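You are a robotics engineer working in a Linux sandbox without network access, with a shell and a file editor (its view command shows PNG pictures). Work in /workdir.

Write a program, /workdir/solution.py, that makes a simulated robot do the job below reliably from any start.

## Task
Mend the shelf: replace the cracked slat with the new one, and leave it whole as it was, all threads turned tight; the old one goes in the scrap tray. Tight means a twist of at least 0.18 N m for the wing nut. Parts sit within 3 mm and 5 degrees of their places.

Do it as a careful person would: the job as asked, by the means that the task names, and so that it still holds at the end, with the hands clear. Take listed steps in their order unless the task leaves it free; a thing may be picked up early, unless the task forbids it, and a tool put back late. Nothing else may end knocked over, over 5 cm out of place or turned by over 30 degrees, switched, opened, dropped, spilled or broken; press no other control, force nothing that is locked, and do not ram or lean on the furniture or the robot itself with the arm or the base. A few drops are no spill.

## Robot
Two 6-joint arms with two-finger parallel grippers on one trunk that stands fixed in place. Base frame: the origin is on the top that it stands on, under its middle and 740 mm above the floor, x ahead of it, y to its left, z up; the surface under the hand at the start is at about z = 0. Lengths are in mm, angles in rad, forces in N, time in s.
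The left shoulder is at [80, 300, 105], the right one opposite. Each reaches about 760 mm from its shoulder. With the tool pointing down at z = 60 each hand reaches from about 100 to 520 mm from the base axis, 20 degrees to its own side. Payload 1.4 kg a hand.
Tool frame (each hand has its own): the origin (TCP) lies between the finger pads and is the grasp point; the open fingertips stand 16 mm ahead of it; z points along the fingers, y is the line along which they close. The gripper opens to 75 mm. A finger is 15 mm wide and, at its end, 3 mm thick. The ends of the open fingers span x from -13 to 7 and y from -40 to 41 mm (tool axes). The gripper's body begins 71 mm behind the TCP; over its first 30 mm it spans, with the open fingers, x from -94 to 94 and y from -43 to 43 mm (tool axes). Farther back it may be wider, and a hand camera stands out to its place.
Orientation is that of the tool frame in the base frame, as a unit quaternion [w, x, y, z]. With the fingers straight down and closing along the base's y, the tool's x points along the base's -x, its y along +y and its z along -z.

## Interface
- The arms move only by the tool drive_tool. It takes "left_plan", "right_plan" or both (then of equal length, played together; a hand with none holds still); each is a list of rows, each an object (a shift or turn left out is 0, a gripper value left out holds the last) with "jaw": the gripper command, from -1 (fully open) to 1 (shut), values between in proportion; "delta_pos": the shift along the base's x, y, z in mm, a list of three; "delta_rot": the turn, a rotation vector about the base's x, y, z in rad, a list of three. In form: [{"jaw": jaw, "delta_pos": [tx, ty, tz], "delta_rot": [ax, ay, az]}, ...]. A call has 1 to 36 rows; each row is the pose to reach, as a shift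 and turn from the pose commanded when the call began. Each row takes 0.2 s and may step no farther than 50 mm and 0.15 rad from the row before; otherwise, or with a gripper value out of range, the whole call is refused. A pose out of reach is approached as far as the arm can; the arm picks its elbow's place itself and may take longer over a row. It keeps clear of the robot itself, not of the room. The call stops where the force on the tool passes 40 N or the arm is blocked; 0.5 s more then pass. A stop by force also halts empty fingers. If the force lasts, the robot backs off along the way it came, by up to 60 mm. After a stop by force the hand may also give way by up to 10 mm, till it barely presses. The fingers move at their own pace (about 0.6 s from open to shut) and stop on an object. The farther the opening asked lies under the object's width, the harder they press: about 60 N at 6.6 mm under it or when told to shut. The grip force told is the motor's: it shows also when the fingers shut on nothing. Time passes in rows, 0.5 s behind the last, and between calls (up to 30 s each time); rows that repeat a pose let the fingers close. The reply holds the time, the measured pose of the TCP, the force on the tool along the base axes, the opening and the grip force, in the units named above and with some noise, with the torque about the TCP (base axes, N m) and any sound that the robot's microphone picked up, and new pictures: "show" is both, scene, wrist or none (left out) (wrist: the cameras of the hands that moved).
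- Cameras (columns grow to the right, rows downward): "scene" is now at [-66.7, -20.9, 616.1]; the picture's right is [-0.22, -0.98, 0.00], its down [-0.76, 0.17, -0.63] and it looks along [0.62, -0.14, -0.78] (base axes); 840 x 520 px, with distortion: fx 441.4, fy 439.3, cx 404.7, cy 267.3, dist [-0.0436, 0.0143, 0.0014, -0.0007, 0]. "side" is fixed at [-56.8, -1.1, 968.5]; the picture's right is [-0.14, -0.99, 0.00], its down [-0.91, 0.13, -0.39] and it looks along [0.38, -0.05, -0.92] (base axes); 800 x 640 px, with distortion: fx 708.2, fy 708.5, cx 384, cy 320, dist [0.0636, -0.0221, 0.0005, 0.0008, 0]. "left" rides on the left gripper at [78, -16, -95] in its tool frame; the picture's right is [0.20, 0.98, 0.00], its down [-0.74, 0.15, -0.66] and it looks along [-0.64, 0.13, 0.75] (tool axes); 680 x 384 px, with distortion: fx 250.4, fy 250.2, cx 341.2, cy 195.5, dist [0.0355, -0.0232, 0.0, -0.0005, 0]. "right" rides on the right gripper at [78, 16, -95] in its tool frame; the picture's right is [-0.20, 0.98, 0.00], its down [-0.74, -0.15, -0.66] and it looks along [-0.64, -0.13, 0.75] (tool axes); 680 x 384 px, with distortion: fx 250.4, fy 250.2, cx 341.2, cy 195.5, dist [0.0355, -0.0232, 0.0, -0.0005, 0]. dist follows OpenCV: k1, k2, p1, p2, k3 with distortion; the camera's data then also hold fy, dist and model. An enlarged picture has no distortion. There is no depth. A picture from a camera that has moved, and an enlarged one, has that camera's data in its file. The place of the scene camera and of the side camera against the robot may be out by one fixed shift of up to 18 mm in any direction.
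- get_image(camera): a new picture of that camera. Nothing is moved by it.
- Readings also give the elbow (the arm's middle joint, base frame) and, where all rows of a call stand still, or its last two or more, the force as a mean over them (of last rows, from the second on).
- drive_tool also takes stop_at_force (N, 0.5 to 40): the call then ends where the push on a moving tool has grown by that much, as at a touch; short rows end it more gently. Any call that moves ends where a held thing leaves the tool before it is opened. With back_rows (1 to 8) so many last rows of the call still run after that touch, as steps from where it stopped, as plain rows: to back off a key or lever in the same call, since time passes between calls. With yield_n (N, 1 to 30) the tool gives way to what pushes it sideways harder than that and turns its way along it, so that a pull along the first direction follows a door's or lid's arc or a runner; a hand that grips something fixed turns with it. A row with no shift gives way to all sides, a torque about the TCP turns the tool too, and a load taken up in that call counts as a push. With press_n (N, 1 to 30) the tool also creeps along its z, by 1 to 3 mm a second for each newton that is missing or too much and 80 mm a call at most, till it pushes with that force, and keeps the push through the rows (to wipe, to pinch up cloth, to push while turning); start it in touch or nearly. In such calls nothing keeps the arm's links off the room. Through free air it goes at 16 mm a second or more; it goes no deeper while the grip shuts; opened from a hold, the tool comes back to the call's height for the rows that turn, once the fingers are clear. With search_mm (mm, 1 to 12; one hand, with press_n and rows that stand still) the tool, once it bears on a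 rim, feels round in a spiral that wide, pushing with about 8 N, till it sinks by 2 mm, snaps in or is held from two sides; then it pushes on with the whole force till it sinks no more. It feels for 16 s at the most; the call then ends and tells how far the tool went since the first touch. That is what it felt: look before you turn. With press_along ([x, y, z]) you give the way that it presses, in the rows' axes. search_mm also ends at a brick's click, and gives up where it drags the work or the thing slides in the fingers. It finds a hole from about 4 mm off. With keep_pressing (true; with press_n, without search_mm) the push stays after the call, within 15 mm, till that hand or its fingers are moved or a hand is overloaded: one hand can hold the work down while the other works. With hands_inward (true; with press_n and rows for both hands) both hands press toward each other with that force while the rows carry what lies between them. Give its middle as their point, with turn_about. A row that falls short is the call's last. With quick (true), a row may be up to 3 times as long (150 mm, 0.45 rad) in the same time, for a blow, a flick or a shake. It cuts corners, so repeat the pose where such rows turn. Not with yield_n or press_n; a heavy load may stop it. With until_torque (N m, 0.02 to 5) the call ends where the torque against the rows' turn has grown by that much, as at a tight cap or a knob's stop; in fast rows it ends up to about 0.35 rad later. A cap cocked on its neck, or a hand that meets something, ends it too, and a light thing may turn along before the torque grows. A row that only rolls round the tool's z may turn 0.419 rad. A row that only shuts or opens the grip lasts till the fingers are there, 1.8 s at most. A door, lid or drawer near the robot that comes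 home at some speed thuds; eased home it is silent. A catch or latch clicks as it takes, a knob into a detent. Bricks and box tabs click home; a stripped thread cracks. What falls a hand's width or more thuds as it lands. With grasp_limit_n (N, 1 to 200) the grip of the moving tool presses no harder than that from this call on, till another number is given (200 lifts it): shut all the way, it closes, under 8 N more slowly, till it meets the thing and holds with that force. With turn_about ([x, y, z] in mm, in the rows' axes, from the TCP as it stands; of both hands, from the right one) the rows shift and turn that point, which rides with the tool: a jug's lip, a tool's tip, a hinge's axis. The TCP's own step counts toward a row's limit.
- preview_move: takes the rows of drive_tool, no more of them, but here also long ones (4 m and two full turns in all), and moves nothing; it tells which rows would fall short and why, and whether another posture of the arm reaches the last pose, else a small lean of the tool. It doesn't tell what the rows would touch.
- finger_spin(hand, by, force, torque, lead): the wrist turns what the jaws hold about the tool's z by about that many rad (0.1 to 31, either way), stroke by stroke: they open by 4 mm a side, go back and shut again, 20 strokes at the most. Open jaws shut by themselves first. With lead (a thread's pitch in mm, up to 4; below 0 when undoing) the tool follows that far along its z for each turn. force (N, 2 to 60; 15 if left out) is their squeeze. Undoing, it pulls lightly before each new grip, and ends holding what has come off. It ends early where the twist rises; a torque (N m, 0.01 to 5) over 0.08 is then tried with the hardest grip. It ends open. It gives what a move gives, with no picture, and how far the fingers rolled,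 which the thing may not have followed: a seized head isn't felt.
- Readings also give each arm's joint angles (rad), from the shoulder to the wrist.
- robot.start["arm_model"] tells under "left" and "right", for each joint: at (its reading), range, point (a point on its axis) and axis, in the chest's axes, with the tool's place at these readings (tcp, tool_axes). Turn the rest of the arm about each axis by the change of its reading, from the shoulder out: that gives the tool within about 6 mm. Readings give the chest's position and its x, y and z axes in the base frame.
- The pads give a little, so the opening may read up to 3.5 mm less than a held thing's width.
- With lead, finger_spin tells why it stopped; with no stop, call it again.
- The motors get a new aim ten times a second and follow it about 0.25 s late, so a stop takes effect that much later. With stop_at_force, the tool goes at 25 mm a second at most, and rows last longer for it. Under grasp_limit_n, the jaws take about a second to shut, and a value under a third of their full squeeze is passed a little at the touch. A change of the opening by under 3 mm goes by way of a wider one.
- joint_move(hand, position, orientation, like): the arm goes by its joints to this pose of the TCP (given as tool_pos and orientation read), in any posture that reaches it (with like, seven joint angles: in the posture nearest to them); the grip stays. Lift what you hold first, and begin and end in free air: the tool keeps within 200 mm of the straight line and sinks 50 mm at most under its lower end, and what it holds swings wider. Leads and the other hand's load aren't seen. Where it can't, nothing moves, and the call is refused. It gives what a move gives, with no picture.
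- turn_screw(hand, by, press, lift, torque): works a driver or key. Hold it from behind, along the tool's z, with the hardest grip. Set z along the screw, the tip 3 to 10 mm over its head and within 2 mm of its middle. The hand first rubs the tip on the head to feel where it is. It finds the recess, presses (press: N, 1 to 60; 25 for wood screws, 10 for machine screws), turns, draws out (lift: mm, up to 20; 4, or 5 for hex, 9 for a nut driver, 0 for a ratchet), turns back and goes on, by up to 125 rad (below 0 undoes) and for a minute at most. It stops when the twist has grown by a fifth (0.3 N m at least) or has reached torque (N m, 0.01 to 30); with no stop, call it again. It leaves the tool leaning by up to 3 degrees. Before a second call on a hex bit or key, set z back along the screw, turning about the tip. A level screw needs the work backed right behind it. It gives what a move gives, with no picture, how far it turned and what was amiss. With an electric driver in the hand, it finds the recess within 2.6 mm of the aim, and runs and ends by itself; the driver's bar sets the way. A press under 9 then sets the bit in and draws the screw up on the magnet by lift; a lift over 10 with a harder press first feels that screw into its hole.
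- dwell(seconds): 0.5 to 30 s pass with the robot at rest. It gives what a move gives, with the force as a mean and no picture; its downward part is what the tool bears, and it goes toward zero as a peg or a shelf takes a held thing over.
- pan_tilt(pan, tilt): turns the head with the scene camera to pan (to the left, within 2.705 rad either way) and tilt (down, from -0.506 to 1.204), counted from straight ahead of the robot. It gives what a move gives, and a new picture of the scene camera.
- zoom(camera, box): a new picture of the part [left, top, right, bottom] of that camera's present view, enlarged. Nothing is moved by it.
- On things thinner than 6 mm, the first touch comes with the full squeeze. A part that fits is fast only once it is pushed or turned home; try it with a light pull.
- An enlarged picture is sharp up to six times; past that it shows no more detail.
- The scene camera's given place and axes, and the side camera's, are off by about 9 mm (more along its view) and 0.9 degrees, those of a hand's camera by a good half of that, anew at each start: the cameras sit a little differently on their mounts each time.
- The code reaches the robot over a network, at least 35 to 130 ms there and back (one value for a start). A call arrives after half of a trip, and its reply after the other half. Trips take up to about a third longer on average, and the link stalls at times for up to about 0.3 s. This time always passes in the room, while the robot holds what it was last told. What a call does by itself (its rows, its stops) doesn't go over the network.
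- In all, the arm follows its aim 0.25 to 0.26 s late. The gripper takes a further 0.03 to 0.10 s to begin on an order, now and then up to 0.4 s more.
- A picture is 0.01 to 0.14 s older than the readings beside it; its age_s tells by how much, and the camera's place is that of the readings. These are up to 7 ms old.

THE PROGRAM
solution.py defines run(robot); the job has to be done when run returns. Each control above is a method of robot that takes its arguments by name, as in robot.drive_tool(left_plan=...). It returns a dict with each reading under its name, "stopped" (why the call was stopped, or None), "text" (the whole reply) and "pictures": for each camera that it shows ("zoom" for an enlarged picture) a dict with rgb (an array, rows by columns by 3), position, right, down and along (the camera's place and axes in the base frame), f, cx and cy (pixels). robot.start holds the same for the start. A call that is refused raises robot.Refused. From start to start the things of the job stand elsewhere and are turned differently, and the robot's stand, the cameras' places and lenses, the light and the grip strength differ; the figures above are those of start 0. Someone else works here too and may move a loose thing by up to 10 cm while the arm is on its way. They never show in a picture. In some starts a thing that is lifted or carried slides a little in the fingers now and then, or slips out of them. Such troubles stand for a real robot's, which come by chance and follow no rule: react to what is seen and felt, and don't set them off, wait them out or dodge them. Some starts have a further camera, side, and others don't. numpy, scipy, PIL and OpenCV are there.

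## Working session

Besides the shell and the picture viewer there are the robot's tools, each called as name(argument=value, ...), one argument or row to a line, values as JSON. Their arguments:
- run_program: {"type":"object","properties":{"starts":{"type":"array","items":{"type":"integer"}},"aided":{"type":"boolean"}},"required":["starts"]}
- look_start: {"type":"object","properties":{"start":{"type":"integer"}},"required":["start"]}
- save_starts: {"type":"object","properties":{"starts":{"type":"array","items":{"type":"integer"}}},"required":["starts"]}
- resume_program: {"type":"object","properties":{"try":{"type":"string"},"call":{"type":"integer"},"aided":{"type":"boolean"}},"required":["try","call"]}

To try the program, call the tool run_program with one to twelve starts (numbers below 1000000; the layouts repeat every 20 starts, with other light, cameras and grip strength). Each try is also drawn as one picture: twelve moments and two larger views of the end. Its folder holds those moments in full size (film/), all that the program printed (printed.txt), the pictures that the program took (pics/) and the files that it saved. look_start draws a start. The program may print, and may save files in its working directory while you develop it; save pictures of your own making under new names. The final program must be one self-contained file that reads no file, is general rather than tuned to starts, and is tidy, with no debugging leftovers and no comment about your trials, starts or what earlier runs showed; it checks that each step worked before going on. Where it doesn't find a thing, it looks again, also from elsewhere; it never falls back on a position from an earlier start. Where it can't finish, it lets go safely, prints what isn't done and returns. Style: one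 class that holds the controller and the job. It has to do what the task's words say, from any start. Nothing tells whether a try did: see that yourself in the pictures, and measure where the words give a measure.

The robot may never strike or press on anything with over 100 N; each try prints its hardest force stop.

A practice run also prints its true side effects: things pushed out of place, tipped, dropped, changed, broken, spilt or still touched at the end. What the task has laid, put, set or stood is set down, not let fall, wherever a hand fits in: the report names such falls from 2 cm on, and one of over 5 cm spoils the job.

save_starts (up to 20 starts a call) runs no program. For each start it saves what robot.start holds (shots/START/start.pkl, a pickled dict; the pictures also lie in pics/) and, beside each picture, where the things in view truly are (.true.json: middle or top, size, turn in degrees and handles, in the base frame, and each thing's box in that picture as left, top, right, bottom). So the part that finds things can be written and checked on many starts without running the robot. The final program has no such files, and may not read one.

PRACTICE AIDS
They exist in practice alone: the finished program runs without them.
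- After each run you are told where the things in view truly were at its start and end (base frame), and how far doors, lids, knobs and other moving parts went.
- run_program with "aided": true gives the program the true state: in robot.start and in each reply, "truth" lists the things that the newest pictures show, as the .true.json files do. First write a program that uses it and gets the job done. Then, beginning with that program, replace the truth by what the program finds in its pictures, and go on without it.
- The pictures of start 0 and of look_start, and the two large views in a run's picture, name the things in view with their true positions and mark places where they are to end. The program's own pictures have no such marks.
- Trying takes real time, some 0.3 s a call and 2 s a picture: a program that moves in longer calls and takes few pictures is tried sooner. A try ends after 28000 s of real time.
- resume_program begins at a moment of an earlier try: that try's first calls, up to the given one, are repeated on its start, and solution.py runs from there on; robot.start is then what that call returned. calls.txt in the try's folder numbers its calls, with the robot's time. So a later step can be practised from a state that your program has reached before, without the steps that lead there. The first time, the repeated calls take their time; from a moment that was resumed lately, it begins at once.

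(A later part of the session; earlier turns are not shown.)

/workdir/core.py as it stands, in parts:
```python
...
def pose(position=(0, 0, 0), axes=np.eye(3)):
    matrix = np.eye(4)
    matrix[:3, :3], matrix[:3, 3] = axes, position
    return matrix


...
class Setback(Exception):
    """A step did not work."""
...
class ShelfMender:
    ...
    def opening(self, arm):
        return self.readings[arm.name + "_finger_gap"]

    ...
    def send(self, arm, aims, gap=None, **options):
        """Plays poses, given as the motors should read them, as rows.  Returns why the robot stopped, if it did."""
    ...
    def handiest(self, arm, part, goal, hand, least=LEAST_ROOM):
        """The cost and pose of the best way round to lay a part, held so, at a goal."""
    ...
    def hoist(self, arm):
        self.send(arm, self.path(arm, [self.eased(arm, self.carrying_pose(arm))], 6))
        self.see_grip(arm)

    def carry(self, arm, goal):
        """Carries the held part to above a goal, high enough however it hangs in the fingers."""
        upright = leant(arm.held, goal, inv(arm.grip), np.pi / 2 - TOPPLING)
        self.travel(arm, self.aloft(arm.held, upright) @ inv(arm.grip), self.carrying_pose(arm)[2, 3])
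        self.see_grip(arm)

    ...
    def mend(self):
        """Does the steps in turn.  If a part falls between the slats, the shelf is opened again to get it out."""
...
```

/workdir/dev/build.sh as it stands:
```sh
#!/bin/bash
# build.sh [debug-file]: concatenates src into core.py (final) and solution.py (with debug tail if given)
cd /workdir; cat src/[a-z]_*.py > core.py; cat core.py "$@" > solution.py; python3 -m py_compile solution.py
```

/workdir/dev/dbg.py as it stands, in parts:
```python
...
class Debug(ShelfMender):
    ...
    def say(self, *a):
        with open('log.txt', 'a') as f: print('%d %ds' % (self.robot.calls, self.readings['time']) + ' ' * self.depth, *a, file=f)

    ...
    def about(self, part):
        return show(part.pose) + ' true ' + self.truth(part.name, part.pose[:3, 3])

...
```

```bash
cd /workdir && cat > dev/x_far.py <<'EOF'


class Dropper(Debug):
    def place(self, arm, place):
        part = arm.held
        if part is self.battens[1] and place.snug and not getattr(part, 'dropped', False):
            part.dropped = True
            dx = self.rng.uniform(4, 9)
            cost, goal = self.handiest(arm, part, part.home, inv(arm.grip))
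            self.hoist(arm)
            self.carry(arm, pose((dx, 0, 0)) @ goal)
            self.say('!! DROP', part.name, dx, self.about(part))
            arm.held = None
            self.send(arm, [arm.aim] * 4, gap=self.opening(arm) + 8)
            self.send(arm, [arm.aim] * 3, gap=0)
            raise Setback('test drop')
        return super().place(arm, place)


def run(robot):
    m = Dropper(robot)
    m.rng = np.random.default_rng(int(abs(sum(robot.start['left_tool_pos'])) * 100) + 1)
    m.mend()
EOF
dev/build.sh dev/dbg.py dev/x_far.py; cp -r src dev/src_v023; df -h /workdir | tail -1
```

```text
/dev/vda        252G   44G   38G  54% /
```

run_program(
  starts=[152,153,154,155,156,157,158,159,160,161,162,163],
  aided=true,
)

```text
start 152: the program ran to its end; ended at 1664 s after 595 calls; force stops 0; side effects: none; picture: runs/023_start152/film.png
truly, at the start (base frame, mm): slat middle [378.0, 52.0, 26.0], turned -90.0 degrees; slat middle [378.0, -14.0, 26.0], turned -90.0 degrees; slat middle [229.0, -392.0, 6.0], turned -172.0 degrees; slat middle [378.0, -146.0, 26.0], turned -90.0 degrees; holding batten middle [284.0, -47.0, 39.0], turned -90.0 degrees; spacer collar middle [284.0, -47.0, 50.0], turned -90.0 degrees; holding batten middle [472.0, -47.0, 39.0], turned -90.0 degrees; spacer collar middle [472.0, -47.0, 50.0], turned -90.0 degrees; wing nut middle [284.0, -47.0, 64.0], turned -90.0 degrees; wing nut middle [472.0, -47.0, 64.0], turned -90.0 degrees; cracked slat middle [378.0, -80.0, 26.0], turned -90.0 degrees; scrap top [383.0, 333.0, 4.0], turned -90.0 degrees; scrap tray middle [383.0, 333.0, 18.0], turned -90.0 degrees; shelf frame middle [378.0, -47.0, 32.0], turned -90.0 degrees; leaflet middle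 [634.0, -15.0, 133.0], turned -94.0 degrees
truly, at the end (base frame, mm): slat middle [379.0, 52.0, 26.0], turned -90.0 degrees; slat middle [379.0, -14.0, 26.0], turned -90.0 degrees; slat middle [379.0, -80.0, 26.0], turned -90.0 degrees; slat middle [379.0, -146.0, 26.0], turned -90.0 degrees; holding batten middle [138.0, -23.0, 7.0], turned -90.0 degrees; spacer collar middle [239.0, 177.0, 4.0], turned -89.0 degrees; holding batten middle [528.0, -46.0, 15.0], turned -93.0 degrees; spacer collar middle [319.0, 201.0, 4.0], turned -90.0 degrees; wing nut middle [288.0, -297.0, 11.0], turned -89.0 degrees; wing nut middle [366.0, -297.0, 11.0], turned -90.0 degrees; cracked slat middle [388.0, 332.0, 10.0], turned -90.0 degrees; scrap top [383.0, 333.0, 4.0], turned -90.0 degrees; scrap tray middle [383.0, 333.0, 18.0], turned -90.0 degrees; shelf frame middle [379.0, -47.0, 32.0], turned -90.0 degrees
Looking again: the batten is not where it was.
Looking again: test drop.
Stopped: the batten is not to be found.  Not done: putting back the battens and collars; tightening the wing nuts; taking the hands clear.

start 153: the program ran to its end; ended at 2400 s after 990 calls; force stops 0; side effects: none; picture: runs/023_start153/film.png
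truly, at the start (base frame, mm): slat middle [378.0, 52.0, 26.0], turned -90.0 degrees; slat middle [378.0, -14.0, 26.0], turned -90.0 degrees; slat middle [260.0, -314.0, 6.0], turned 104.0 degrees; slat middle [378.0, -146.0, 26.0], turned -90.0 degrees; holding batten middle [284.0, -47.0, 39.0], turned -90.0 degrees; spacer collar middle [284.0, -47.0, 50.0], turned -90.0 degrees; holding batten middle [472.0, -47.0, 39.0], turned -90.0 degrees; spacer collar middle [472.0, -47.0, 50.0], turned -90.0 degrees; wing nut middle [284.0, -47.0, 64.0], turned -90.0 degrees; wing nut middle [472.0, -47.0, 64.0], turned -90.0 degrees; cracked slat middle [378.0, -80.0, 26.0], turned -90.0 degrees; scrap top [383.0, 333.0, 4.0], turned -90.0 degrees; scrap tray middle [383.0, 333.0, 18.0], turned -90.0 degrees; shelf frame middle [378.0, -47.0, 32.0], turned -90.0 degrees; leaflet middle [629.0, -65.0, 133.0], turned -90.0 degrees
truly, at the end (base frame, mm): slat middle [377.0, 52.0, 26.0], turned -90.0 degrees; slat middle [377.0, -14.0, 26.0], turned -90.0 degrees; slat middle [377.0, -79.0, 26.0], turned 90.0 degrees; slat middle [377.0, -145.0, 26.0], turned -90.0 degrees; holding batten middle [283.0, -47.0, 39.0], turned -90.0 degrees; spacer collar middle [283.0, -47.0, 50.0], turned -90.0 degrees; holding batten middle [471.0, -46.0, 39.0], turned -90.0 degrees; spacer collar middle [471.0, -46.0, 50.0], turned -89.0 degrees; wing nut middle [283.0, -46.0, 64.0], turned 86.0 degrees; wing nut middle [471.0, -47.0, 64.0], turned -21.0 degrees; cracked slat middle [381.0, 337.0, 10.0], turned -90.0 degrees; scrap top [383.0, 333.0, 4.0], turned -90.0 degrees; scrap tray middle [383.0, 333.0, 18.0], turned -90.0 degrees; shelf frame middle [377.0, -46.0, 32.0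], turned -90.0 degrees
Looking again: the batten slipped out of the fingers.
Looking again: test drop.
The shelf is mended.

start 154: the program ran to its end; ended at 2433 s after 1002 calls; force stops 0; side effects: none; picture: runs/023_start154/film.png
truly, at the start (base frame, mm): slat middle [378.0, 52.0, 26.0], turned -90.0 degrees; slat middle [378.0, -14.0, 26.0], turned -90.0 degrees; slat middle [464.0, -393.0, 6.0], turned 47.0 degrees; slat middle [378.0, -146.0, 26.0], turned -90.0 degrees; holding batten middle [284.0, -47.0, 39.0], turned -90.0 degrees; spacer collar middle [284.0, -47.0, 50.0], turned -90.0 degrees; holding batten middle [472.0, -47.0, 39.0], turned -90.0 degrees; spacer collar middle [472.0, -47.0, 50.0], turned -90.0 degrees; wing nut middle [284.0, -47.0, 64.0], turned -90.0 degrees; wing nut middle [472.0, -47.0, 64.0], turned -90.0 degrees; cracked slat middle [378.0, -80.0, 26.0], turned -90.0 degrees; scrap top [383.0, 333.0, 4.0], turned -90.0 degrees; scrap tray middle [383.0, 333.0, 18.0], turned -90.0 degrees; shelf frame middle [378.0, -47.0, 32.0], turned -90.0 degrees; leaflet middle [622.0, -18.0, 133.0], turned -92.0 degrees
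truly, at the end (base frame, mm): slat middle [377.0, 52.0, 26.0], turned -90.0 degrees; slat middle [377.0, -14.0, 26.0], turned -90.0 degrees; slat middle [377.0, -80.0, 26.0], turned 90.0 degrees; slat middle [377.0, -146.0, 26.0], turned -90.0 degrees; holding batten middle [283.0, -47.0, 39.0], turned -90.0 degrees; spacer collar middle [283.0, -48.0, 50.0], turned -86.0 degrees; holding batten middle [471.0, -47.0, 39.0], turned -90.0 degrees; spacer collar middle [471.0, -46.0, 50.0], turned -94.0 degrees; wing nut middle [283.0, -47.0, 64.0], turned 4.0 degrees; wing nut middle [471.0, -47.0, 64.0], turned -15.0 degrees; cracked slat middle [382.0, 333.0, 10.0], turned -90.0 degrees; scrap top [383.0, 333.0, 4.0], turned -90.0 degrees; scrap tray middle [383.0, 333.0, 18.0], turned -90.0 degrees; shelf frame middle [377.0, -47.0, 32.0], turned -90.0 degrees
Looking again: test drop.
Looking again: the batten is not where it was.
Looking again: the collar is not where it was.
The shelf is mended.

start 155: the program ran to its end; ended at 2034 s after 786 calls; force stops 0; side effects: none; picture: runs/023_start155/film.png
truly, at the start (base frame, mm): slat middle [278.0, 52.0, 26.0], turned -90.0 degrees; slat middle [278.0, -14.0, 26.0], turned -90.0 degrees; slat middle [223.0, -317.0, 6.0], turned -114.0 degrees; slat middle [278.0, -146.0, 26.0], turned -90.0 degrees; holding batten middle [184.0, -47.0, 39.0], turned -90.0 degrees; spacer collar middle [184.0, -47.0, 50.0], turned -90.0 degrees; holding batten middle [372.0, -47.0, 39.0], turned -90.0 degrees; spacer collar middle [372.0, -47.0, 50.0], turned -90.0 degrees; wing nut middle [184.0, -47.0, 64.0], turned -90.0 degrees; wing nut middle [372.0, -47.0, 64.0], turned -90.0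 degrees; cracked slat middle [278.0, -80.0, 26.0], turned -90.0 degrees; scrap top [283.0, 333.0, 4.0], turned -90.0 degrees; scrap tray middle [283.0, 333.0, 18.0], turned -90.0 degrees; leaflet middle [537.0, -37.0, 133.0], turned -86.0 degrees; shelf frame middle [278.0, -47.0, 32.0], turned -90.0 degrees
truly, at the end (base frame, mm): slat middle [277.0, 52.0, 26.0], turned -90.0 degrees; slat middle [277.0, -13.0, 26.0], turned -90.0 degrees; slat middle [277.0, -79.0, 26.0], turned -90.0 degrees; slat middle [277.0, -146.0, 26.0], turned -90.0 degrees; holding batten middle [183.0, -46.0, 39.0], turned -90.0 degrees; spacer collar middle [184.0, -46.0, 50.0], turned -91.0 degrees; holding batten middle [371.0, -46.0, 39.0], turned -90.0 degrees; spacer collar middle [371.0, -46.0, 50.0], turned -90.0 degrees; wing nut middle [183.0, -47.0, 64.0], turned 6.0 degrees; wing nut middle [371.0, -47.0, 64.0], turned -58.0 degrees; cracked slat middle [280.0, 334.0, 10.0], turned -90.0 degrees; scrap top [283.0, 333.0, 4.0], turned -90.0 degrees; scrap tray middle [283.0, 333.0, 18.0], turned -90.0 degrees; shelf frame middle [277.0, -47.0, 32.0], turned -90.0 degrees; leaflet middle [539.0, -38.0, 133.0], turned -86.0 degrees
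Looking again: test drop.
The shelf is mended.

start 156: the program ran to its end; ended at 2277 s after 926 calls; force stops 0; side effects: none; picture: runs/023_start156/film.png
truly, at the start (base frame, mm): slat middle [378.0, 52.0, 26.0], turned -90.0 degrees; slat middle [378.0, -14.0, 26.0], turned -90.0 degrees; slat middle [424.0, -301.0, 6.0], turned 94.0 degrees; slat middle [378.0, -146.0, 26.0], turned -90.0 degrees; holding batten middle [284.0, -47.0, 39.0], turned -90.0 degrees; spacer collar middle [284.0, -47.0, 50.0], turned -90.0 degrees; holding batten middle [472.0, -47.0, 39.0], turned -90.0 degrees; spacer collar middle [472.0, -47.0, 50.0], turned -90.0 degrees; wing nut middle [284.0, -47.0, 64.0], turned -90.0 degrees; wing nut middle [472.0, -47.0, 64.0], turned -90.0 degrees; cracked slat middle [378.0, -80.0, 26.0], turned -90.0 degrees; scrap top [383.0, 333.0, 4.0], turned -90.0 degrees; scrap tray middle [383.0, 333.0, 18.0], turned -90.0 degrees; shelf frame middle [378.0, -47.0, 32.0], turned -90.0 degrees; leaflet middle [631.0, 32.0, 133.0], turned -86.0 degrees
truly, at the end (base frame, mm): slat middle [378.0, 52.0, 26.0], turned -90.0 degrees; slat middle [378.0, -14.0, 26.0], turned -90.0 degrees; slat middle [378.0, -80.0, 26.0], turned 90.0 degrees; slat middle [377.0, -145.0, 26.0], turned -90.0 degrees; holding batten middle [284.0, -46.0, 39.0], turned -90.0 degrees; spacer collar middle [284.0, -47.0, 50.0], turned -91.0 degrees; holding batten middle [472.0, -46.0, 39.0], turned 89.0 degrees; spacer collar middle [473.0, -47.0, 50.0], turned -127.0 degrees; wing nut middle [284.0, -46.0, 64.0], turned 170.0 degrees; wing nut middle [472.0, -47.0, 64.0], turned -18.0 degrees; cracked slat middle [382.0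, 333.0, 10.0], turned -90.0 degrees; scrap top [383.0, 333.0, 4.0], turned -90.0 degrees; scrap tray middle [383.0, 333.0, 18.0], turned -90.0 degrees; shelf frame middle [378.0, -47.0, 32.0], turned -90.0 degrees; leaflet middle [634.0, 32.0, 133.0], turned -86.0 degrees
Looking again: test drop.
The shelf is mended.

start 157: the program ran to its end; ended at 1550 s after 583 calls; force stops 0; side effects: none; picture: runs/023_start157/film.png
truly, at the start (base frame, mm): slat middle [378.0, 52.0, 26.0], turned -90.0 degrees; slat middle [378.0, -14.0, 26.0], turned -90.0 degrees; slat middle [374.0, -403.0, 6.0], turned 141.0 degrees; slat middle [378.0, -146.0, 26.0], turned -90.0 degrees; holding batten middle [284.0, -47.0, 39.0], turned -90.0 degrees; spacer collar middle [284.0, -47.0, 50.0], turned -90.0 degrees; holding batten middle [472.0, -47.0, 39.0], turned -90.0 degrees; spacer collar middle [472.0, -47.0, 50.0], turned -90.0 degrees; wing nut middle [284.0, -47.0, 64.0], turned -90.0 degrees; wing nut middle [472.0, -47.0, 64.0], turned -90.0 degrees; cracked slat middle [378.0, -80.0, 26.0], turned -90.0 degrees; scrap top [383.0, 333.0, 4.0], turned -90.0 degrees; scrap tray middle [383.0, 333.0, 18.0], turned -90.0 degrees; shelf frame middle [378.0, -47.0, 32.0], turned -90.0 degrees; leaflet middle [636.0, -80.0, 133.0], turned -94.0 degrees
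truly, at the end (base frame, mm): slat middle [377.0, 51.0, 26.0], turned -90.0 degrees; slat middle [378.0, -15.0, 26.0], turned -90.0 degrees; slat middle [377.0, -80.0, 26.0], turned 90.0 degrees; slat middle [378.0, -146.0, 26.0], turned -90.0 degrees; holding batten middle [139.0, -25.0, 7.0], turned -90.0 degrees; spacer collar middle [214.0, 177.0, 4.0], turned -92.0 degrees; holding batten middle [543.0, -42.0, 7.0], turned -90.0 degrees; spacer collar middle [292.0, 201.0, 4.0], turned -90.0 degrees; wing nut middle [284.0, -296.0, 11.0], turned -89.0 degrees; wing nut middle [362.0, -297.0, 11.0], turned -90.0 degrees; cracked slat middle [378.0, 332.0, 10.0], turned -90.0 degrees; scrap top [383.0, 333.0, 4.0], turned -90.0 degrees; scrap tray middle [383.0, 333.0, 18.0], turned -90.0 degrees; shelf frame middle [378.0, -47.0, 32.0], turned -90.0 degrees
Looking again: test drop.
Looking again: the batten is not where it was.
Looking again: the fingers missed the batten.
Looking again: the fingers missed the batten.
Looking again: the fingers missed the batten.
Looking again: the batten is not where it was.
Looking again: the fingers missed the batten.
Looking again: the fingers missed the batten.
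Stopped: the batten does not get to its place.  Not done: putting back the battens and collars; tightening the wing nuts; taking the hands clear.

start 158: the program ran to its end; ended at 1545 s after 587 calls; force stops 0; side effects: none; picture: runs/023_start158/film.png
truly, at the start (base frame, mm): slat middle [378.0, 102.0, 26.0], turned -90.0 degrees; slat middle [378.0, 36.0, 26.0], turned -90.0 degrees; slat middle [259.0, -246.0, 6.0], turned 58.0 degrees; slat middle [378.0, -96.0, 26.0], turned -90.0 degrees; holding batten middle [284.0, 3.0, 39.0], turned -90.0 degrees; spacer collar middle [284.0, 3.0, 50.0], turned -90.0 degrees; holding batten middle [472.0, 3.0, 39.0], turned -90.0 degrees; spacer collar middle [472.0, 3.0, 50.0], turned -90.0 degrees; wing nut middle [284.0, 3.0, 64.0], turned -90.0 degrees; wing nut middle [472.0, 3.0, 64.0], turned -90.0 degrees; cracked slat middle [378.0, -30.0, 26.0], turned -90.0 degrees; scrap top [383.0, 383.0, 4.0], turned -90.0 degrees; scrap tray middle [383.0, 383.0, 18.0], turned -90.0 degrees; leaflet middle [626.0, -84.0, 133.0], turned -88.0 degrees; shelf frame middle [378.0, 3.0, 32.0], turned -90.0 degrees
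truly, at the end (base frame, mm): slat middle [378.0, 102.0, 26.0], turned -90.0 degrees; slat middle [378.0, 36.0, 26.0], turned -90.0 degrees; slat middle [378.0, -29.0, 26.0], turned 90.0 degrees; slat middle [378.0, -95.0, 26.0], turned -90.0 degrees; holding batten middle [140.0, 3.0, 7.0], turned -90.0 degrees; spacer collar middle [189.0, 203.0, 4.0], turned -90.0 degrees; holding batten middle [214.0, 8.0, 7.0], turned -90.0 degrees; spacer collar middle [315.0, 255.0, 4.0], turned -90.0 degrees; wing nut middle [417.0, -245.0, 11.0], turned -91.0 degrees; wing nut middle [239.0, 253.0, 11.0], turned -44.0 degrees; cracked slat middle [381.0, 384.0, 10.0], turned -90.0 degrees; scrap top [383.0, 383.0, 4.0], turned -90.0 degrees; scrap tray middle [383.0, 383.0, 18.0], turned -90.0 degrees; shelf frame middle [378.0, 3.0, 32.0], turned -90.0 degrees; leaflet middle [627.0, -84.0, 133.0], turned -88.0 degrees
Looking again: test drop.
Looking again: the batten is not where it was.
Looking again: the batten is not where it was.
Looking again: the batten is not where it was.
Looking again: the batten is not where it was.
Looking again: the batten is not where it was.
Looking again: the batten is not where it was.
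Stopped: the batten does not get to its place.  Not done: putting back the battens and collars; tightening the wing nuts; taking the hands clear.

start 159: the program ran to its end; ended at 2344 s after 918 calls; force stops 0; side effects: none; picture: runs/023_start159/film.png
truly, at the start (base frame, mm): slat middle [378.0, 2.0, 26.0], turned -90.0 degrees; slat middle [378.0, -64.0, 26.0], turned -90.0 degrees; slat middle [465.0, -400.0, 6.0], turned 90.0 degrees; slat middle [378.0, -196.0, 26.0], turned -90.0 degrees; holding batten middle [284.0, -97.0, 39.0], turned -90.0 degrees; spacer collar middle [284.0, -97.0, 50.0], turned -90.0 degrees; holding batten middle [472.0, -97.0, 39.0], turned -90.0 degrees; spacer collar middle [472.0, -97.0, 50.0], turned -90.0 degrees; wing nut middle [284.0, -97.0, 64.0], turned -90.0 degrees; wing nut middle [472.0, -97.0, 64.0], turned -90.0 degrees; cracked slat middle [378.0, -130.0, 26.0], turned -90.0 degrees; scrap top [383.0, 283.0, 4.0], turned -90.0 degrees; scrap tray middle [383.0, 283.0, 18.0], turned -90.0 degrees; shelf frame middle [378.0, -97.0, 32.0], turned -90.0 degrees; leaflet middle [643.0, -77.0, 133.0], turned -92.0 degrees
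truly, at the end (base frame, mm): slat middle [378.0, 3.0, 26.0], turned -90.0 degrees; slat middle [378.0, -63.0, 26.0], turned -90.0 degrees; slat middle [378.0, -130.0, 26.0], turned 90.0 degrees; slat middle [377.0, -195.0, 26.0], turned -90.0 degrees; holding batten middle [284.0, -97.0, 39.0], turned -90.0 degrees; spacer collar middle [283.0, -96.0, 50.0], turned -88.0 degrees; holding batten middle [472.0, -96.0, 39.0], turned -90.0 degrees; spacer collar middle [472.0, -96.0, 50.0], turned -89.0 degrees; wing nut middle [283.0, -96.0, 64.0], turned -49.0 degrees; wing nut middle [471.0, -97.0, 64.0], turned -157.0 degrees; cracked slat middle [384.0, 288.0, 10.0], turned -90.0 degrees; scrap top [385.0, 283.0, 4.0], turned -90.0 degrees; scrap tray middle [385.0, 283.0, 18.0], turned -90.0 degrees; shelf frame middle [377.0, -96.0, 32.0], turned -90.0 degrees
Looking again: test drop.
The shelf is mended.

start 160: the program ran to its end; ended at 2182 s after 835 calls; force stops 0; side effects: none; picture: runs/023_start160/film.png
truly, at the start (base frame, mm): slat middle [328.0, 2.0, 26.0], turned -90.0 degrees; slat middle [328.0, -64.0, 26.0], turned -90.0 degrees; slat middle [286.0, -353.0, 6.0], turned 105.0 degrees; slat middle [328.0, -196.0, 26.0], turned -90.0 degrees; holding batten middle [234.0, -97.0, 39.0], turned -90.0 degrees; spacer collar middle [234.0, -97.0, 50.0], turned -90.0 degrees; holding batten middle [422.0, -97.0, 39.0], turned -90.0 degrees; spacer collar middle [422.0, -97.0, 50.0], turned -90.0 degrees; wing nut middle [234.0, -97.0, 64.0], turned -90.0 degrees; wing nut middle [422.0, -97.0, 64.0], turned -90.0 degrees; cracked slat middle [328.0, -130.0, 26.0], turned -90.0 degrees; scrap top [333.0, 283.0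, 4.0], turned -90.0 degrees; scrap tray middle [333.0, 283.0, 18.0], turned -90.0 degrees; shelf frame middle [328.0, -97.0, 32.0], turned -90.0 degrees; leaflet middle [585.0, -69.0, 133.0], turned -92.0 degrees
truly, at the end (base frame, mm): slat middle [327.0, 2.0, 26.0], turned -90.0 degrees; slat middle [327.0, -64.0, 26.0], turned -90.0 degrees; slat middle [327.0, -130.0, 26.0], turned 90.0 degrees; slat middle [327.0, -196.0, 26.0], turned -90.0 degrees; holding batten middle [233.0, -97.0, 39.0], turned -90.0 degrees; spacer collar middle [233.0, -97.0, 50.0], turned -90.0 degrees; holding batten middle [422.0, -97.0, 39.0], turned 90.0 degrees; spacer collar middle [422.0, -96.0, 50.0], turned -89.0 degrees; wing nut middle [233.0, -97.0, 64.0], turned 6.0 degrees; wing nut middle [421.0, -97.0, 64.0], turned 54.0 degrees; cracked slat middle [337.0, 289.0, 10.0], turned -90.0 degrees; scrap top [333.0, 283.0, 4.0], turned -90.0 degrees; scrap tray middle [333.0, 283.0, 18.0], turned -90.0 degrees; shelf frame middle [327.0, -97.0, 32.0], turned -90.0 degrees; leaflet middle [587.0, -69.0, 133.0], turned -92.0 degrees
Looking again: the cracked slat slipped out of the fingers.
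Looking again: test drop.
The shelf is mended.

start 161: the program ran to its end; ended at 2259 s after 900 calls; force stops 1, the hardest at 40 N; side effects: none; picture: runs/023_start161/film.png
truly, at the start (base frame, mm): slat middle [328.0, 102.0, 26.0], turned -90.0 degrees; slat middle [328.0, 36.0, 26.0], turned -90.0 degrees; slat middle [349.0, -345.0, 6.0], turned 162.0 degrees; slat middle [328.0, -96.0, 26.0], turned -90.0 degrees; holding batten middle [234.0, 3.0, 39.0], turned -90.0 degrees; spacer collar middle [234.0, 3.0, 50.0], turned -90.0 degrees; holding batten middle [422.0, 3.0, 39.0], turned -90.0 degrees; spacer collar middle [422.0, 3.0, 50.0], turned -90.0 degrees; wing nut middle [234.0, 3.0, 64.0], turned -90.0 degrees; wing nut middle [422.0, 3.0, 64.0], turned -90.0 degrees; cracked slat middle [328.0, -30.0, 26.0], turned -90.0 degrees; scrap top [333.0, 383.0, 4.0], turned -90.0 degrees; scrap tray middle [333.0, 383.0, 18.0], turned -90.0 degrees; shelf frame middle [328.0, 3.0, 32.0], turned -90.0 degrees; leaflet middle [584.0, -6.0, 133.0], turned -90.0 degrees
truly, at the end (base frame, mm): slat middle [327.0, 102.0, 26.0], turned -90.0 degrees; slat middle [328.0, 36.0, 26.0], turned -89.0 degrees; slat middle [328.0, -30.0, 26.0], turned 90.0 degrees; slat middle [328.0, -96.0, 26.0], turned -90.0 degrees; holding batten middle [234.0, 2.0, 39.0], turned -90.0 degrees; spacer collar middle [234.0, 2.0, 50.0], turned -90.0 degrees; holding batten middle [422.0, 4.0, 39.0], turned -90.0 degrees; spacer collar middle [422.0, 3.0, 50.0], turned -89.0 degrees; wing nut middle [233.0, 2.0, 64.0], turned -128.0 degrees; wing nut middle [421.0, 3.0, 64.0], turned -127.0 degrees; cracked slat middle [335.0, 381.0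, 10.0], turned -90.0 degrees; scrap top [333.0, 383.0, 4.0], turned -90.0 degrees; scrap tray middle [333.0, 383.0, 18.0], turned -90.0 degrees; shelf frame middle [327.0, 3.0, 32.0], turned -90.0 degrees
Looking again: test drop.
The shelf is mended.

start 162: the program ran to its end; ended at 2054 s after 778 calls; force stops 0; side effects: none; picture: runs/023_start162/film.png
truly, at the start (base frame, mm): slat middle [378.0, -48.0, 26.0], turned -90.0 degrees; slat middle [378.0, -114.0, 26.0], turned -90.0 degrees; slat middle [196.0, -429.0, 6.0], turned 102.0 degrees; slat middle [378.0, -246.0, 26.0], turned -90.0 degrees; holding batten middle [284.0, -147.0, 39.0], turned -90.0 degrees; spacer collar middle [284.0, -147.0, 50.0], turned -90.0 degrees; holding batten middle [472.0, -147.0, 39.0], turned -90.0 degrees; spacer collar middle [472.0, -147.0, 50.0], turned -90.0 degrees; wing nut middle [284.0, -147.0, 64.0], turned -90.0 degrees; wing nut middle [472.0, -147.0, 64.0], turned -90.0 degrees; cracked slat middle [378.0, -180.0, 26.0], turned -90.0 degrees; scrap top [383.0, 233.0, 4.0], turned -90.0 degrees; scrap tray middle [383.0, 233.0, 18.0], turned -90.0 degrees; shelf frame middle [378.0, -147.0, 32.0], turned -90.0 degrees; leaflet middle [629.0, -156.0, 133.0], turned -95.0 degrees
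truly, at the end (base frame, mm): slat middle [377.0, -47.0, 26.0], turned -90.0 degrees; slat middle [377.0, -113.0, 26.0], turned -90.0 degrees; slat middle [377.0, -179.0, 26.0], turned 90.0 degrees; slat middle [377.0, -245.0, 26.0], turned -90.0 degrees; holding batten middle [284.0, -146.0, 39.0], turned -90.0 degrees; spacer collar middle [284.0, -146.0, 50.0], turned -90.0 degrees; holding batten middle [471.0, -146.0, 39.0], turned -90.0 degrees; spacer collar middle [471.0, -146.0, 50.0], turned -90.0 degrees; wing nut middle [283.0, -146.0, 64.0], turned -149.0 degrees; wing nut middle [471.0, -146.0, 64.0], turned 3.0 degrees; cracked slat middle [385.0, 239.0, 10.0], turned -90.0 degrees; scrap top [383.0, 233.0, 4.0], turned -90.0 degrees; scrap tray middle [383.0, 233.0, 18.0], turned -90.0 degrees; shelf frame middle [377.0, -146.0, 32.0], turned -90.0 degrees
Looking again: the wing nut slipped out of the fingers.
Looking again: the wing nut is not where it was.
Looking again: the batten slipped out of the fingers.
The shelf is mended.

start 163: the program ran to its end; ended at 1421 s after 528 calls; force stops 0; side effects: none; picture: runs/023_start163/film.png
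truly, at the start (base frame, mm): slat middle [378.0, 52.0, 26.0], turned -90.0 degrees; slat middle [378.0, -14.0, 26.0], turned -90.0 degrees; slat middle [384.0, -401.0, 6.0], turned 37.0 degrees; slat middle [378.0, -146.0, 26.0], turned -90.0 degrees; holding batten middle [284.0, -47.0, 39.0], turned -90.0 degrees; spacer collar middle [284.0, -47.0, 50.0], turned -90.0 degrees; holding batten middle [472.0, -47.0, 39.0], turned -90.0 degrees; spacer collar middle [472.0, -47.0, 50.0], turned -90.0 degrees; wing nut middle [284.0, -47.0, 64.0], turned -90.0 degrees; wing nut middle [472.0, -47.0, 64.0], turned -90.0 degrees; cracked slat middle [378.0, -80.0, 26.0], turned -90.0 degrees; scrap top [383.0, 333.0, 4.0], turned -90.0 degrees; scrap tray middle [383.0, 333.0, 18.0], turned -90.0 degrees; shelf frame middle [378.0, -47.0, 32.0], turned -90.0 degrees; leaflet middle [624.0, -71.0, 133.0], turned -87.0 degrees
truly, at the end (base frame, mm): slat middle [377.0, 52.0, 26.0], turned -90.0 degrees; slat middle [378.0, -14.0, 26.0], turned -90.0 degrees; slat middle [377.0, -80.0, 26.0], turned 90.0 degrees; slat middle [378.0, -146.0, 26.0], turned -90.0 degrees; holding batten middle [138.0, -46.0, 7.0], turned -90.0 degrees; spacer collar middle [193.0, 151.0, 4.0], turned -90.0 degrees; holding batten middle [529.0, -42.0, 7.0], turned -88.0 degrees; spacer collar middle [319.0, 201.0, 4.0], turned -90.0 degrees; wing nut middle [261.0, -298.0, 11.0], turned -90.0 degrees; wing nut middle [243.0, -376.0, 11.0], turned -90.0 degrees; cracked slat middle [377.0, 338.0, 10.0], turned -90.0 degrees; scrap top [383.0, 333.0, 4.0], turned -90.0 degrees; scrap tray middle [383.0, 333.0, 18.0], turned -90.0 degrees; shelf frame middle [377.0, -47.0, 32.0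], turned -90.0 degrees
Looking again: test drop.
Looking again: the batten sticks.
Looking again: the batten is not where it was.
Looking again: the batten is not where it was.
Looking again: the batten is not where it was.
Looking again: the batten is not where it was.
Looking again: the batten is not where it was.
Stopped: the batten lies where it cannot be gripped.  Not done: putting back the battens and collars; tightening the wing nuts; taking the hands clear.
```

```bash
cd /workdir && cp dev/final_v019.py solution.py; n=$(grep DROP runs/023_start158/log.txt | cut -d' ' -f1); dev/L 023_start158 $n 600 | cut -c1-165 | head -70
```

```text
496 1204s     fit v153 batten True 0.78/71 0.77/69 0.77/69 [100.3 3.7 82.9 y-0.2 t2.8] true [100.   5.  77.] y0 t2
496 1204s   < carry None [100.3 3.7 82.9 y-0.2 t2.8] true [100.   5.  77.] y0 t2 gap 27.2 F [-0.5  0.2 -0.6] Tz -0.02
496 1204s  !! DROP batten 7.017271243927926 [100.3 3.7 82.9 y-0.2 t2.8] true [100.   5.  77.] y0 t2
498 1209s   > empty_hand
500 1214s   > search batten
502 1223s     on_table 0.27 [27.5 68.5 0.0 y83.8 t0.0]
502 1223s     choose v154 batten False 0.58/30 0.26/17 0.25/8 guess [-188.5 -7.5 -0.0 y0.4 t0.0] [100.3 3.7 82.9 y-0.2 t2.8] true [139.   4.   0.] y2 t90
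504 1230s     on_table 0.50 [19.5 76.5 0.0 y-84.2 t0.0]
504 1230s     choose v155 batten False 0.33/8 0.41/23 guess [19.5 76.5 0.0 y-84.2 t0.0] [100.3 3.7 82.9 y-0.2 t2.8] true [139.   4.   0.] y2 t90
504 1230s     choose v155 batten False 0.77/30 0.74/31 0.28/21 guess [-188.5 -7.5 -0.0 y0.4 t0.0] [100.3 3.7 82.9 y-0.2 t2.8] true [139.   4.   0.] y2 t90
506 1237s     on_table 0.60 [23.5 76.5 0.0 y-84.2 t0.0]
506 1237s     choose v156 batten False 0.14/6 0.14/6 guess [23.5 76.5 0.0 y-84.2 t0.0] [100.3 3.7 82.9 y-0.2 t2.8] true [139.   4.   0.] y2 t90
506 1237s     choose v156 batten False 0.80/79 0.78/72 0.16/39 guess [-188.5 -7.5 -0.0 y0.4 t0.0] [100.3 3.7 82.9 y-0.2 t2.8] true [139.   4.   0.] y2 t90
508 1247s     on_table 0.92 [140.3 3.7 0.0 y-0.2 t0.0]
508 1247s     choose v157 batten True 0.93/69 0.93/68 0.93/69 guess [100.3 3.7 32.0 y-0.2 t0.0] [133.1 2.6 14.8 y1.8 t87.9] true [139.   4.   0.] y2 t90
508 1247s   > plan_rescue batten
508 1247s   > pick batten
511 1263s     fit v158 batten False 0.28/20 0.28/24 0.28/17 [133.1 2.6 14.8 y1.8 t87.9] true [139.   4.   0.] y2 t90
511 1263s   !! SETBACK in pick the batten is not where it was (gap 29.3)
511 1263s   > empty_hand
513 1270s   > search batten
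516 1279s     on_table 0.89 [137.1 6.6 0.0 y1.8 t0.0]
516 1279s     choose v159 batten True 0.95/56 0.95/56 0.95/56 guess [133.1 2.6 14.4 y1.8 t87.9] [146.2 2.8 10.9 y-0.1 t38.4] true [139.   4.   0.] y2 t90
516 1279s   > plan_rescue batten
516 1279s   > pick batten
519 1295s     fit v160 batten False 0.33/39 0.31/38 0.29/45 [146.2 2.8 10.9 y-0.1 t38.4] true [139.   4.   0.] y2 t90
519 1295s   !! SETBACK in pick the batten is not where it was (gap 35.8)
519 1295s   > empty_hand
521 1302s   > search batten
524 1315s     on_table 0.91 [142.2 10.8 0.0 y-0.1 t0.0]
524 1315s     choose v161 batten False 0.45/56 0.42/54 0.42/55 guess [146.2 2.8 -0.0 y-0.1 t0.0] [146.2 2.8 10.9 y-0.1 t38.4] true [139.   4.   0.] y2 t90
527 1327s     on_table 0.89 [142.2 2.8 0.0 y-0.1 t0.0]
527 1327s     choose v162 batten True 0.92/62 0.92/62 0.92/61 guess [146.2 2.8 -0.0 y-0.1 t0.0] [132.4 2.4 14.9 y2.2 t89.7] true [139.   4.   0.] y2 t90
527 1327s   > plan_rescue batten
527 1327s   > pick batten
530 1343s     fit v163 batten False 0.30/83 0.57/105 [132.4 2.4 14.9 y2.2 t89.7] true [139.   4.   0.] y2 t90
530 1343s   !! SETBACK in pick the batten is not where it was (gap 29.3)
530 1343s   > empty_hand
532 1349s   > search batten
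534 1355s     on_table 0.94 [140.4 -1.6 0.0 y2.2 t0.0]
534 1355s     choose v164 batten False 0.50/68 0.46/51 0.44/51 guess [132.4 2.4 14.6 y2.2 t89.7] [132.4 2.4 14.9 y2.2 t89.7] true [139.   4.   0.] y2 t90
536 1363s     on_table 0.83 [136.4 6.4 0.0 y-3.8 t0.0]
536 1363s     choose v165 batten True 0.92/62 0.92/62 0.92/62 guess [132.4 2.4 14.6 y2.2 t89.7] [146.5 2.8 10.9 y0.2 t38.4] true [139.   4.   0.] y2 t90
536 1363s   > plan_rescue batten
536 1363s   > pick batten
539 1376s     fit v166 batten False 0.36/40 0.28/59 0.27/57 [146.5 2.8 10.9 y0.2 t38.4] true [139.   4.   0.] y2 t90
539 1376s   !! SETBACK in pick the batten is not where it was (gap 36.0)
539 1376s   > empty_hand
541 1383s   > search batten
544 1395s     on_table 0.89 [138.5 10.8 0.0 y0.2 t0.0]
544 1395s     choose v167 batten True 0.91/52 0.91/51 0.90/53 guess [146.5 2.8 -0.0 y0.2 t0.0] [130.1 -11.8 12.0 y0.7 t0.8] true [139.   4.   0.] y2 t90
544 1395s   > pick batten
546 1406s     fit v168 batten False 0.37/27 0.34/26 0.30/25 [130.1 -11.8 12.0 y0.7 t0.8] true [139.   4.   0.] y2 t90
546 1406s   !! SETBACK in pick the batten is not where it was (gap 33.9)
546 1406s   > empty_hand
548 1413s   > search batten
550 1418s     on_table 0.89 [134.1 -3.8 0.0 y0.7 t0.0]
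550 1418s     choose v169 batten True 0.82/64 0.77/59 0.76/41 guess [130.1 -11.8 6.0 y0.7 t31.3] [128.9 2.4 13.3 y4.0 t87.4] true [139.   4.   0.] y2 t90
550 1418s   > plan_rescue batten
550 1418s   > pick batten
554 1441s     fit v170 batten False 0.29/13 0.38/20 [128.9 2.4 13.3 y4.0 t87.4] true [139.   4.   0.] y2 t90
554 1441s   !! SETBACK in pick the batten is not where it was (gap 29.5)
554 1441s   > empty_hand
556 1447s   > search batten
559 1456s     on_table 0.93 [136.9 6.4 0.0 y-2.0 t0.0]
559 1456s     choose v171 batten True 0.76/56 0.73/53 0.72/54 guess [128.9 2.4 26.0 y4.0 t87.4] [124.9 7.5 24.8 y4.3 t88.4] true [139.   4.   0.] y2 t90
559 1456s   > plan_rescue batten
559 1456s   > pick batten
563 1480s     fit v172 batten True 0.63/30 0.31/36 [125.8 7.4 24.9 y4.0 t88.4] true [139.   4.   0.] y2 t90
564 1484s    < reach None [-2.   0.3  0.6  0.1  0.1 -0. ]
```

```bash
cd /workdir && dev/L 023_start158 564 600 | cut -c1-165 | head -30; python3 dev/show.py 023_start158 2 800 157 158 159 160 163 170; cat dev/show.py
```

```text
564 1484s    < reach None [-2.   0.3  0.6  0.1  0.1 -0. ]
565 1488s    < ease None [ 1.4 -0.8  1.8 -0.1 -0.1 -0. ] gap 29.2 F [-4.8 -2.7 -0.4] Tz -0.01
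566 1488s     fit v173 batten True 0.36/45 0.67/57 [123.9 7.4 24.8 y2.4 t88.4] true [139.   4.   0.] y2 t90
569 1498s    < reach None [ 2.1 -0.8  0.1 -0.1 -0.7 -0. ]
570 1500s    < grasp None [123.9 7.4 24.8 y2.4 t88.4] true [137.   4.   0.] y1 t103 gap 13.0 F [ 0.2 -0.6  0. ] Tz -0.05
571 1503s     < ease None [-1.3 -0.7 -4.2 -0.4  0.7 -0.3][125.5 6.7 33.3 y1.7 t77.3] true [135.   3.   8.] y1 t103 gap 13.0 F [3.9 2.4 0. ] Tz -0.12
572 1503s    < lifts True [125.0 5.9 32.8 y1.6 t77.2] true [135.   3.   8.] y1 t103 gap 13.0 F [3.9 2.4 0. ] Tz -0.12
572 1503s   > place right
574 1506s      fit v175 batten False 0.50/41 0.37/30 0.37/29 [120.3 4.8 101.7 y1.9 t77.7] true [130.   2.  76.] y1 t102
574 1506s    < hoist None [120.3 4.8 101.7 y1.9 t77.7] true [130.   2.  76.] y1 t102 gap 13.0 F [-5.8 -3.9 -2.9] Tz 0.01
576 1514s      fit v176 batten True 0.66/55 0.60/35 0.59/35 [-178.8 -2.4 94.5 y0.0 t91.0] true [-171.   -3.   64.] y0 t89
576 1514s    < carry None [-178.8 -2.4 94.5 y0.0 t91.0] true [-171.   -3.   64.] y0 t89 gap 12.9 F [ 1.2  1.2 -1.3] Tz -0.01
577 1519s    < reach None [ 0.6  1.8  2.2  0.5 -0.1  0.7]
578 1522s    < ease None [ 0.1  4.7  5.5  1.4 -0.3  0.2][-170.3 5.2 20.0 y0.9 t51.3] true [-157.    6.    0.] y-1 t129 gap 12.9 F [0.3 0.1 0.3] Tz 0.04
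579 1524s    < ease None [ 2.4  6.9 10.6  1.9 -1.2  0. ][-167.8 7.5 18.3 y0.9 t50.4] true [-155.    9.    0.] y-1 t130 gap 12.9 F [-0.5 -0.5  2. ] Tz 0.00
583 1530s     fit v177 batten True 0.08/7 0.83/74 [-164.5 2.4 1.7 y0.3 t0.8] true [-164.    5.    0.] y0 t180
583 1530s  !! SETBACK in seat the batten does not get to its place (gap 27.8)
583 1530s  > empty_hand

"""show.py run cols width n n n ... (suffix r = raw)"""
from u import *
ims=[]
for n in sys.argv[4:]:
    run=sys.argv[1]
    if ':' in n: run,n=n.split(':')
    v=loadv(f'runs/{run}/v{int(n.rstrip("r")):03d}*')
    im=v.raw[:,:,::-1].copy() if n.endswith('r') else overlay(v,v.bodies+v.hand,[TB],1.5 if int(sys.argv[3])>700 else 1)
    cv2.putText(im,n,(5,25),0,.8,(255,255,0),2); ims.append(im)
tile(ims,int(sys.argv[2]),int(sys.argv[3]))
```

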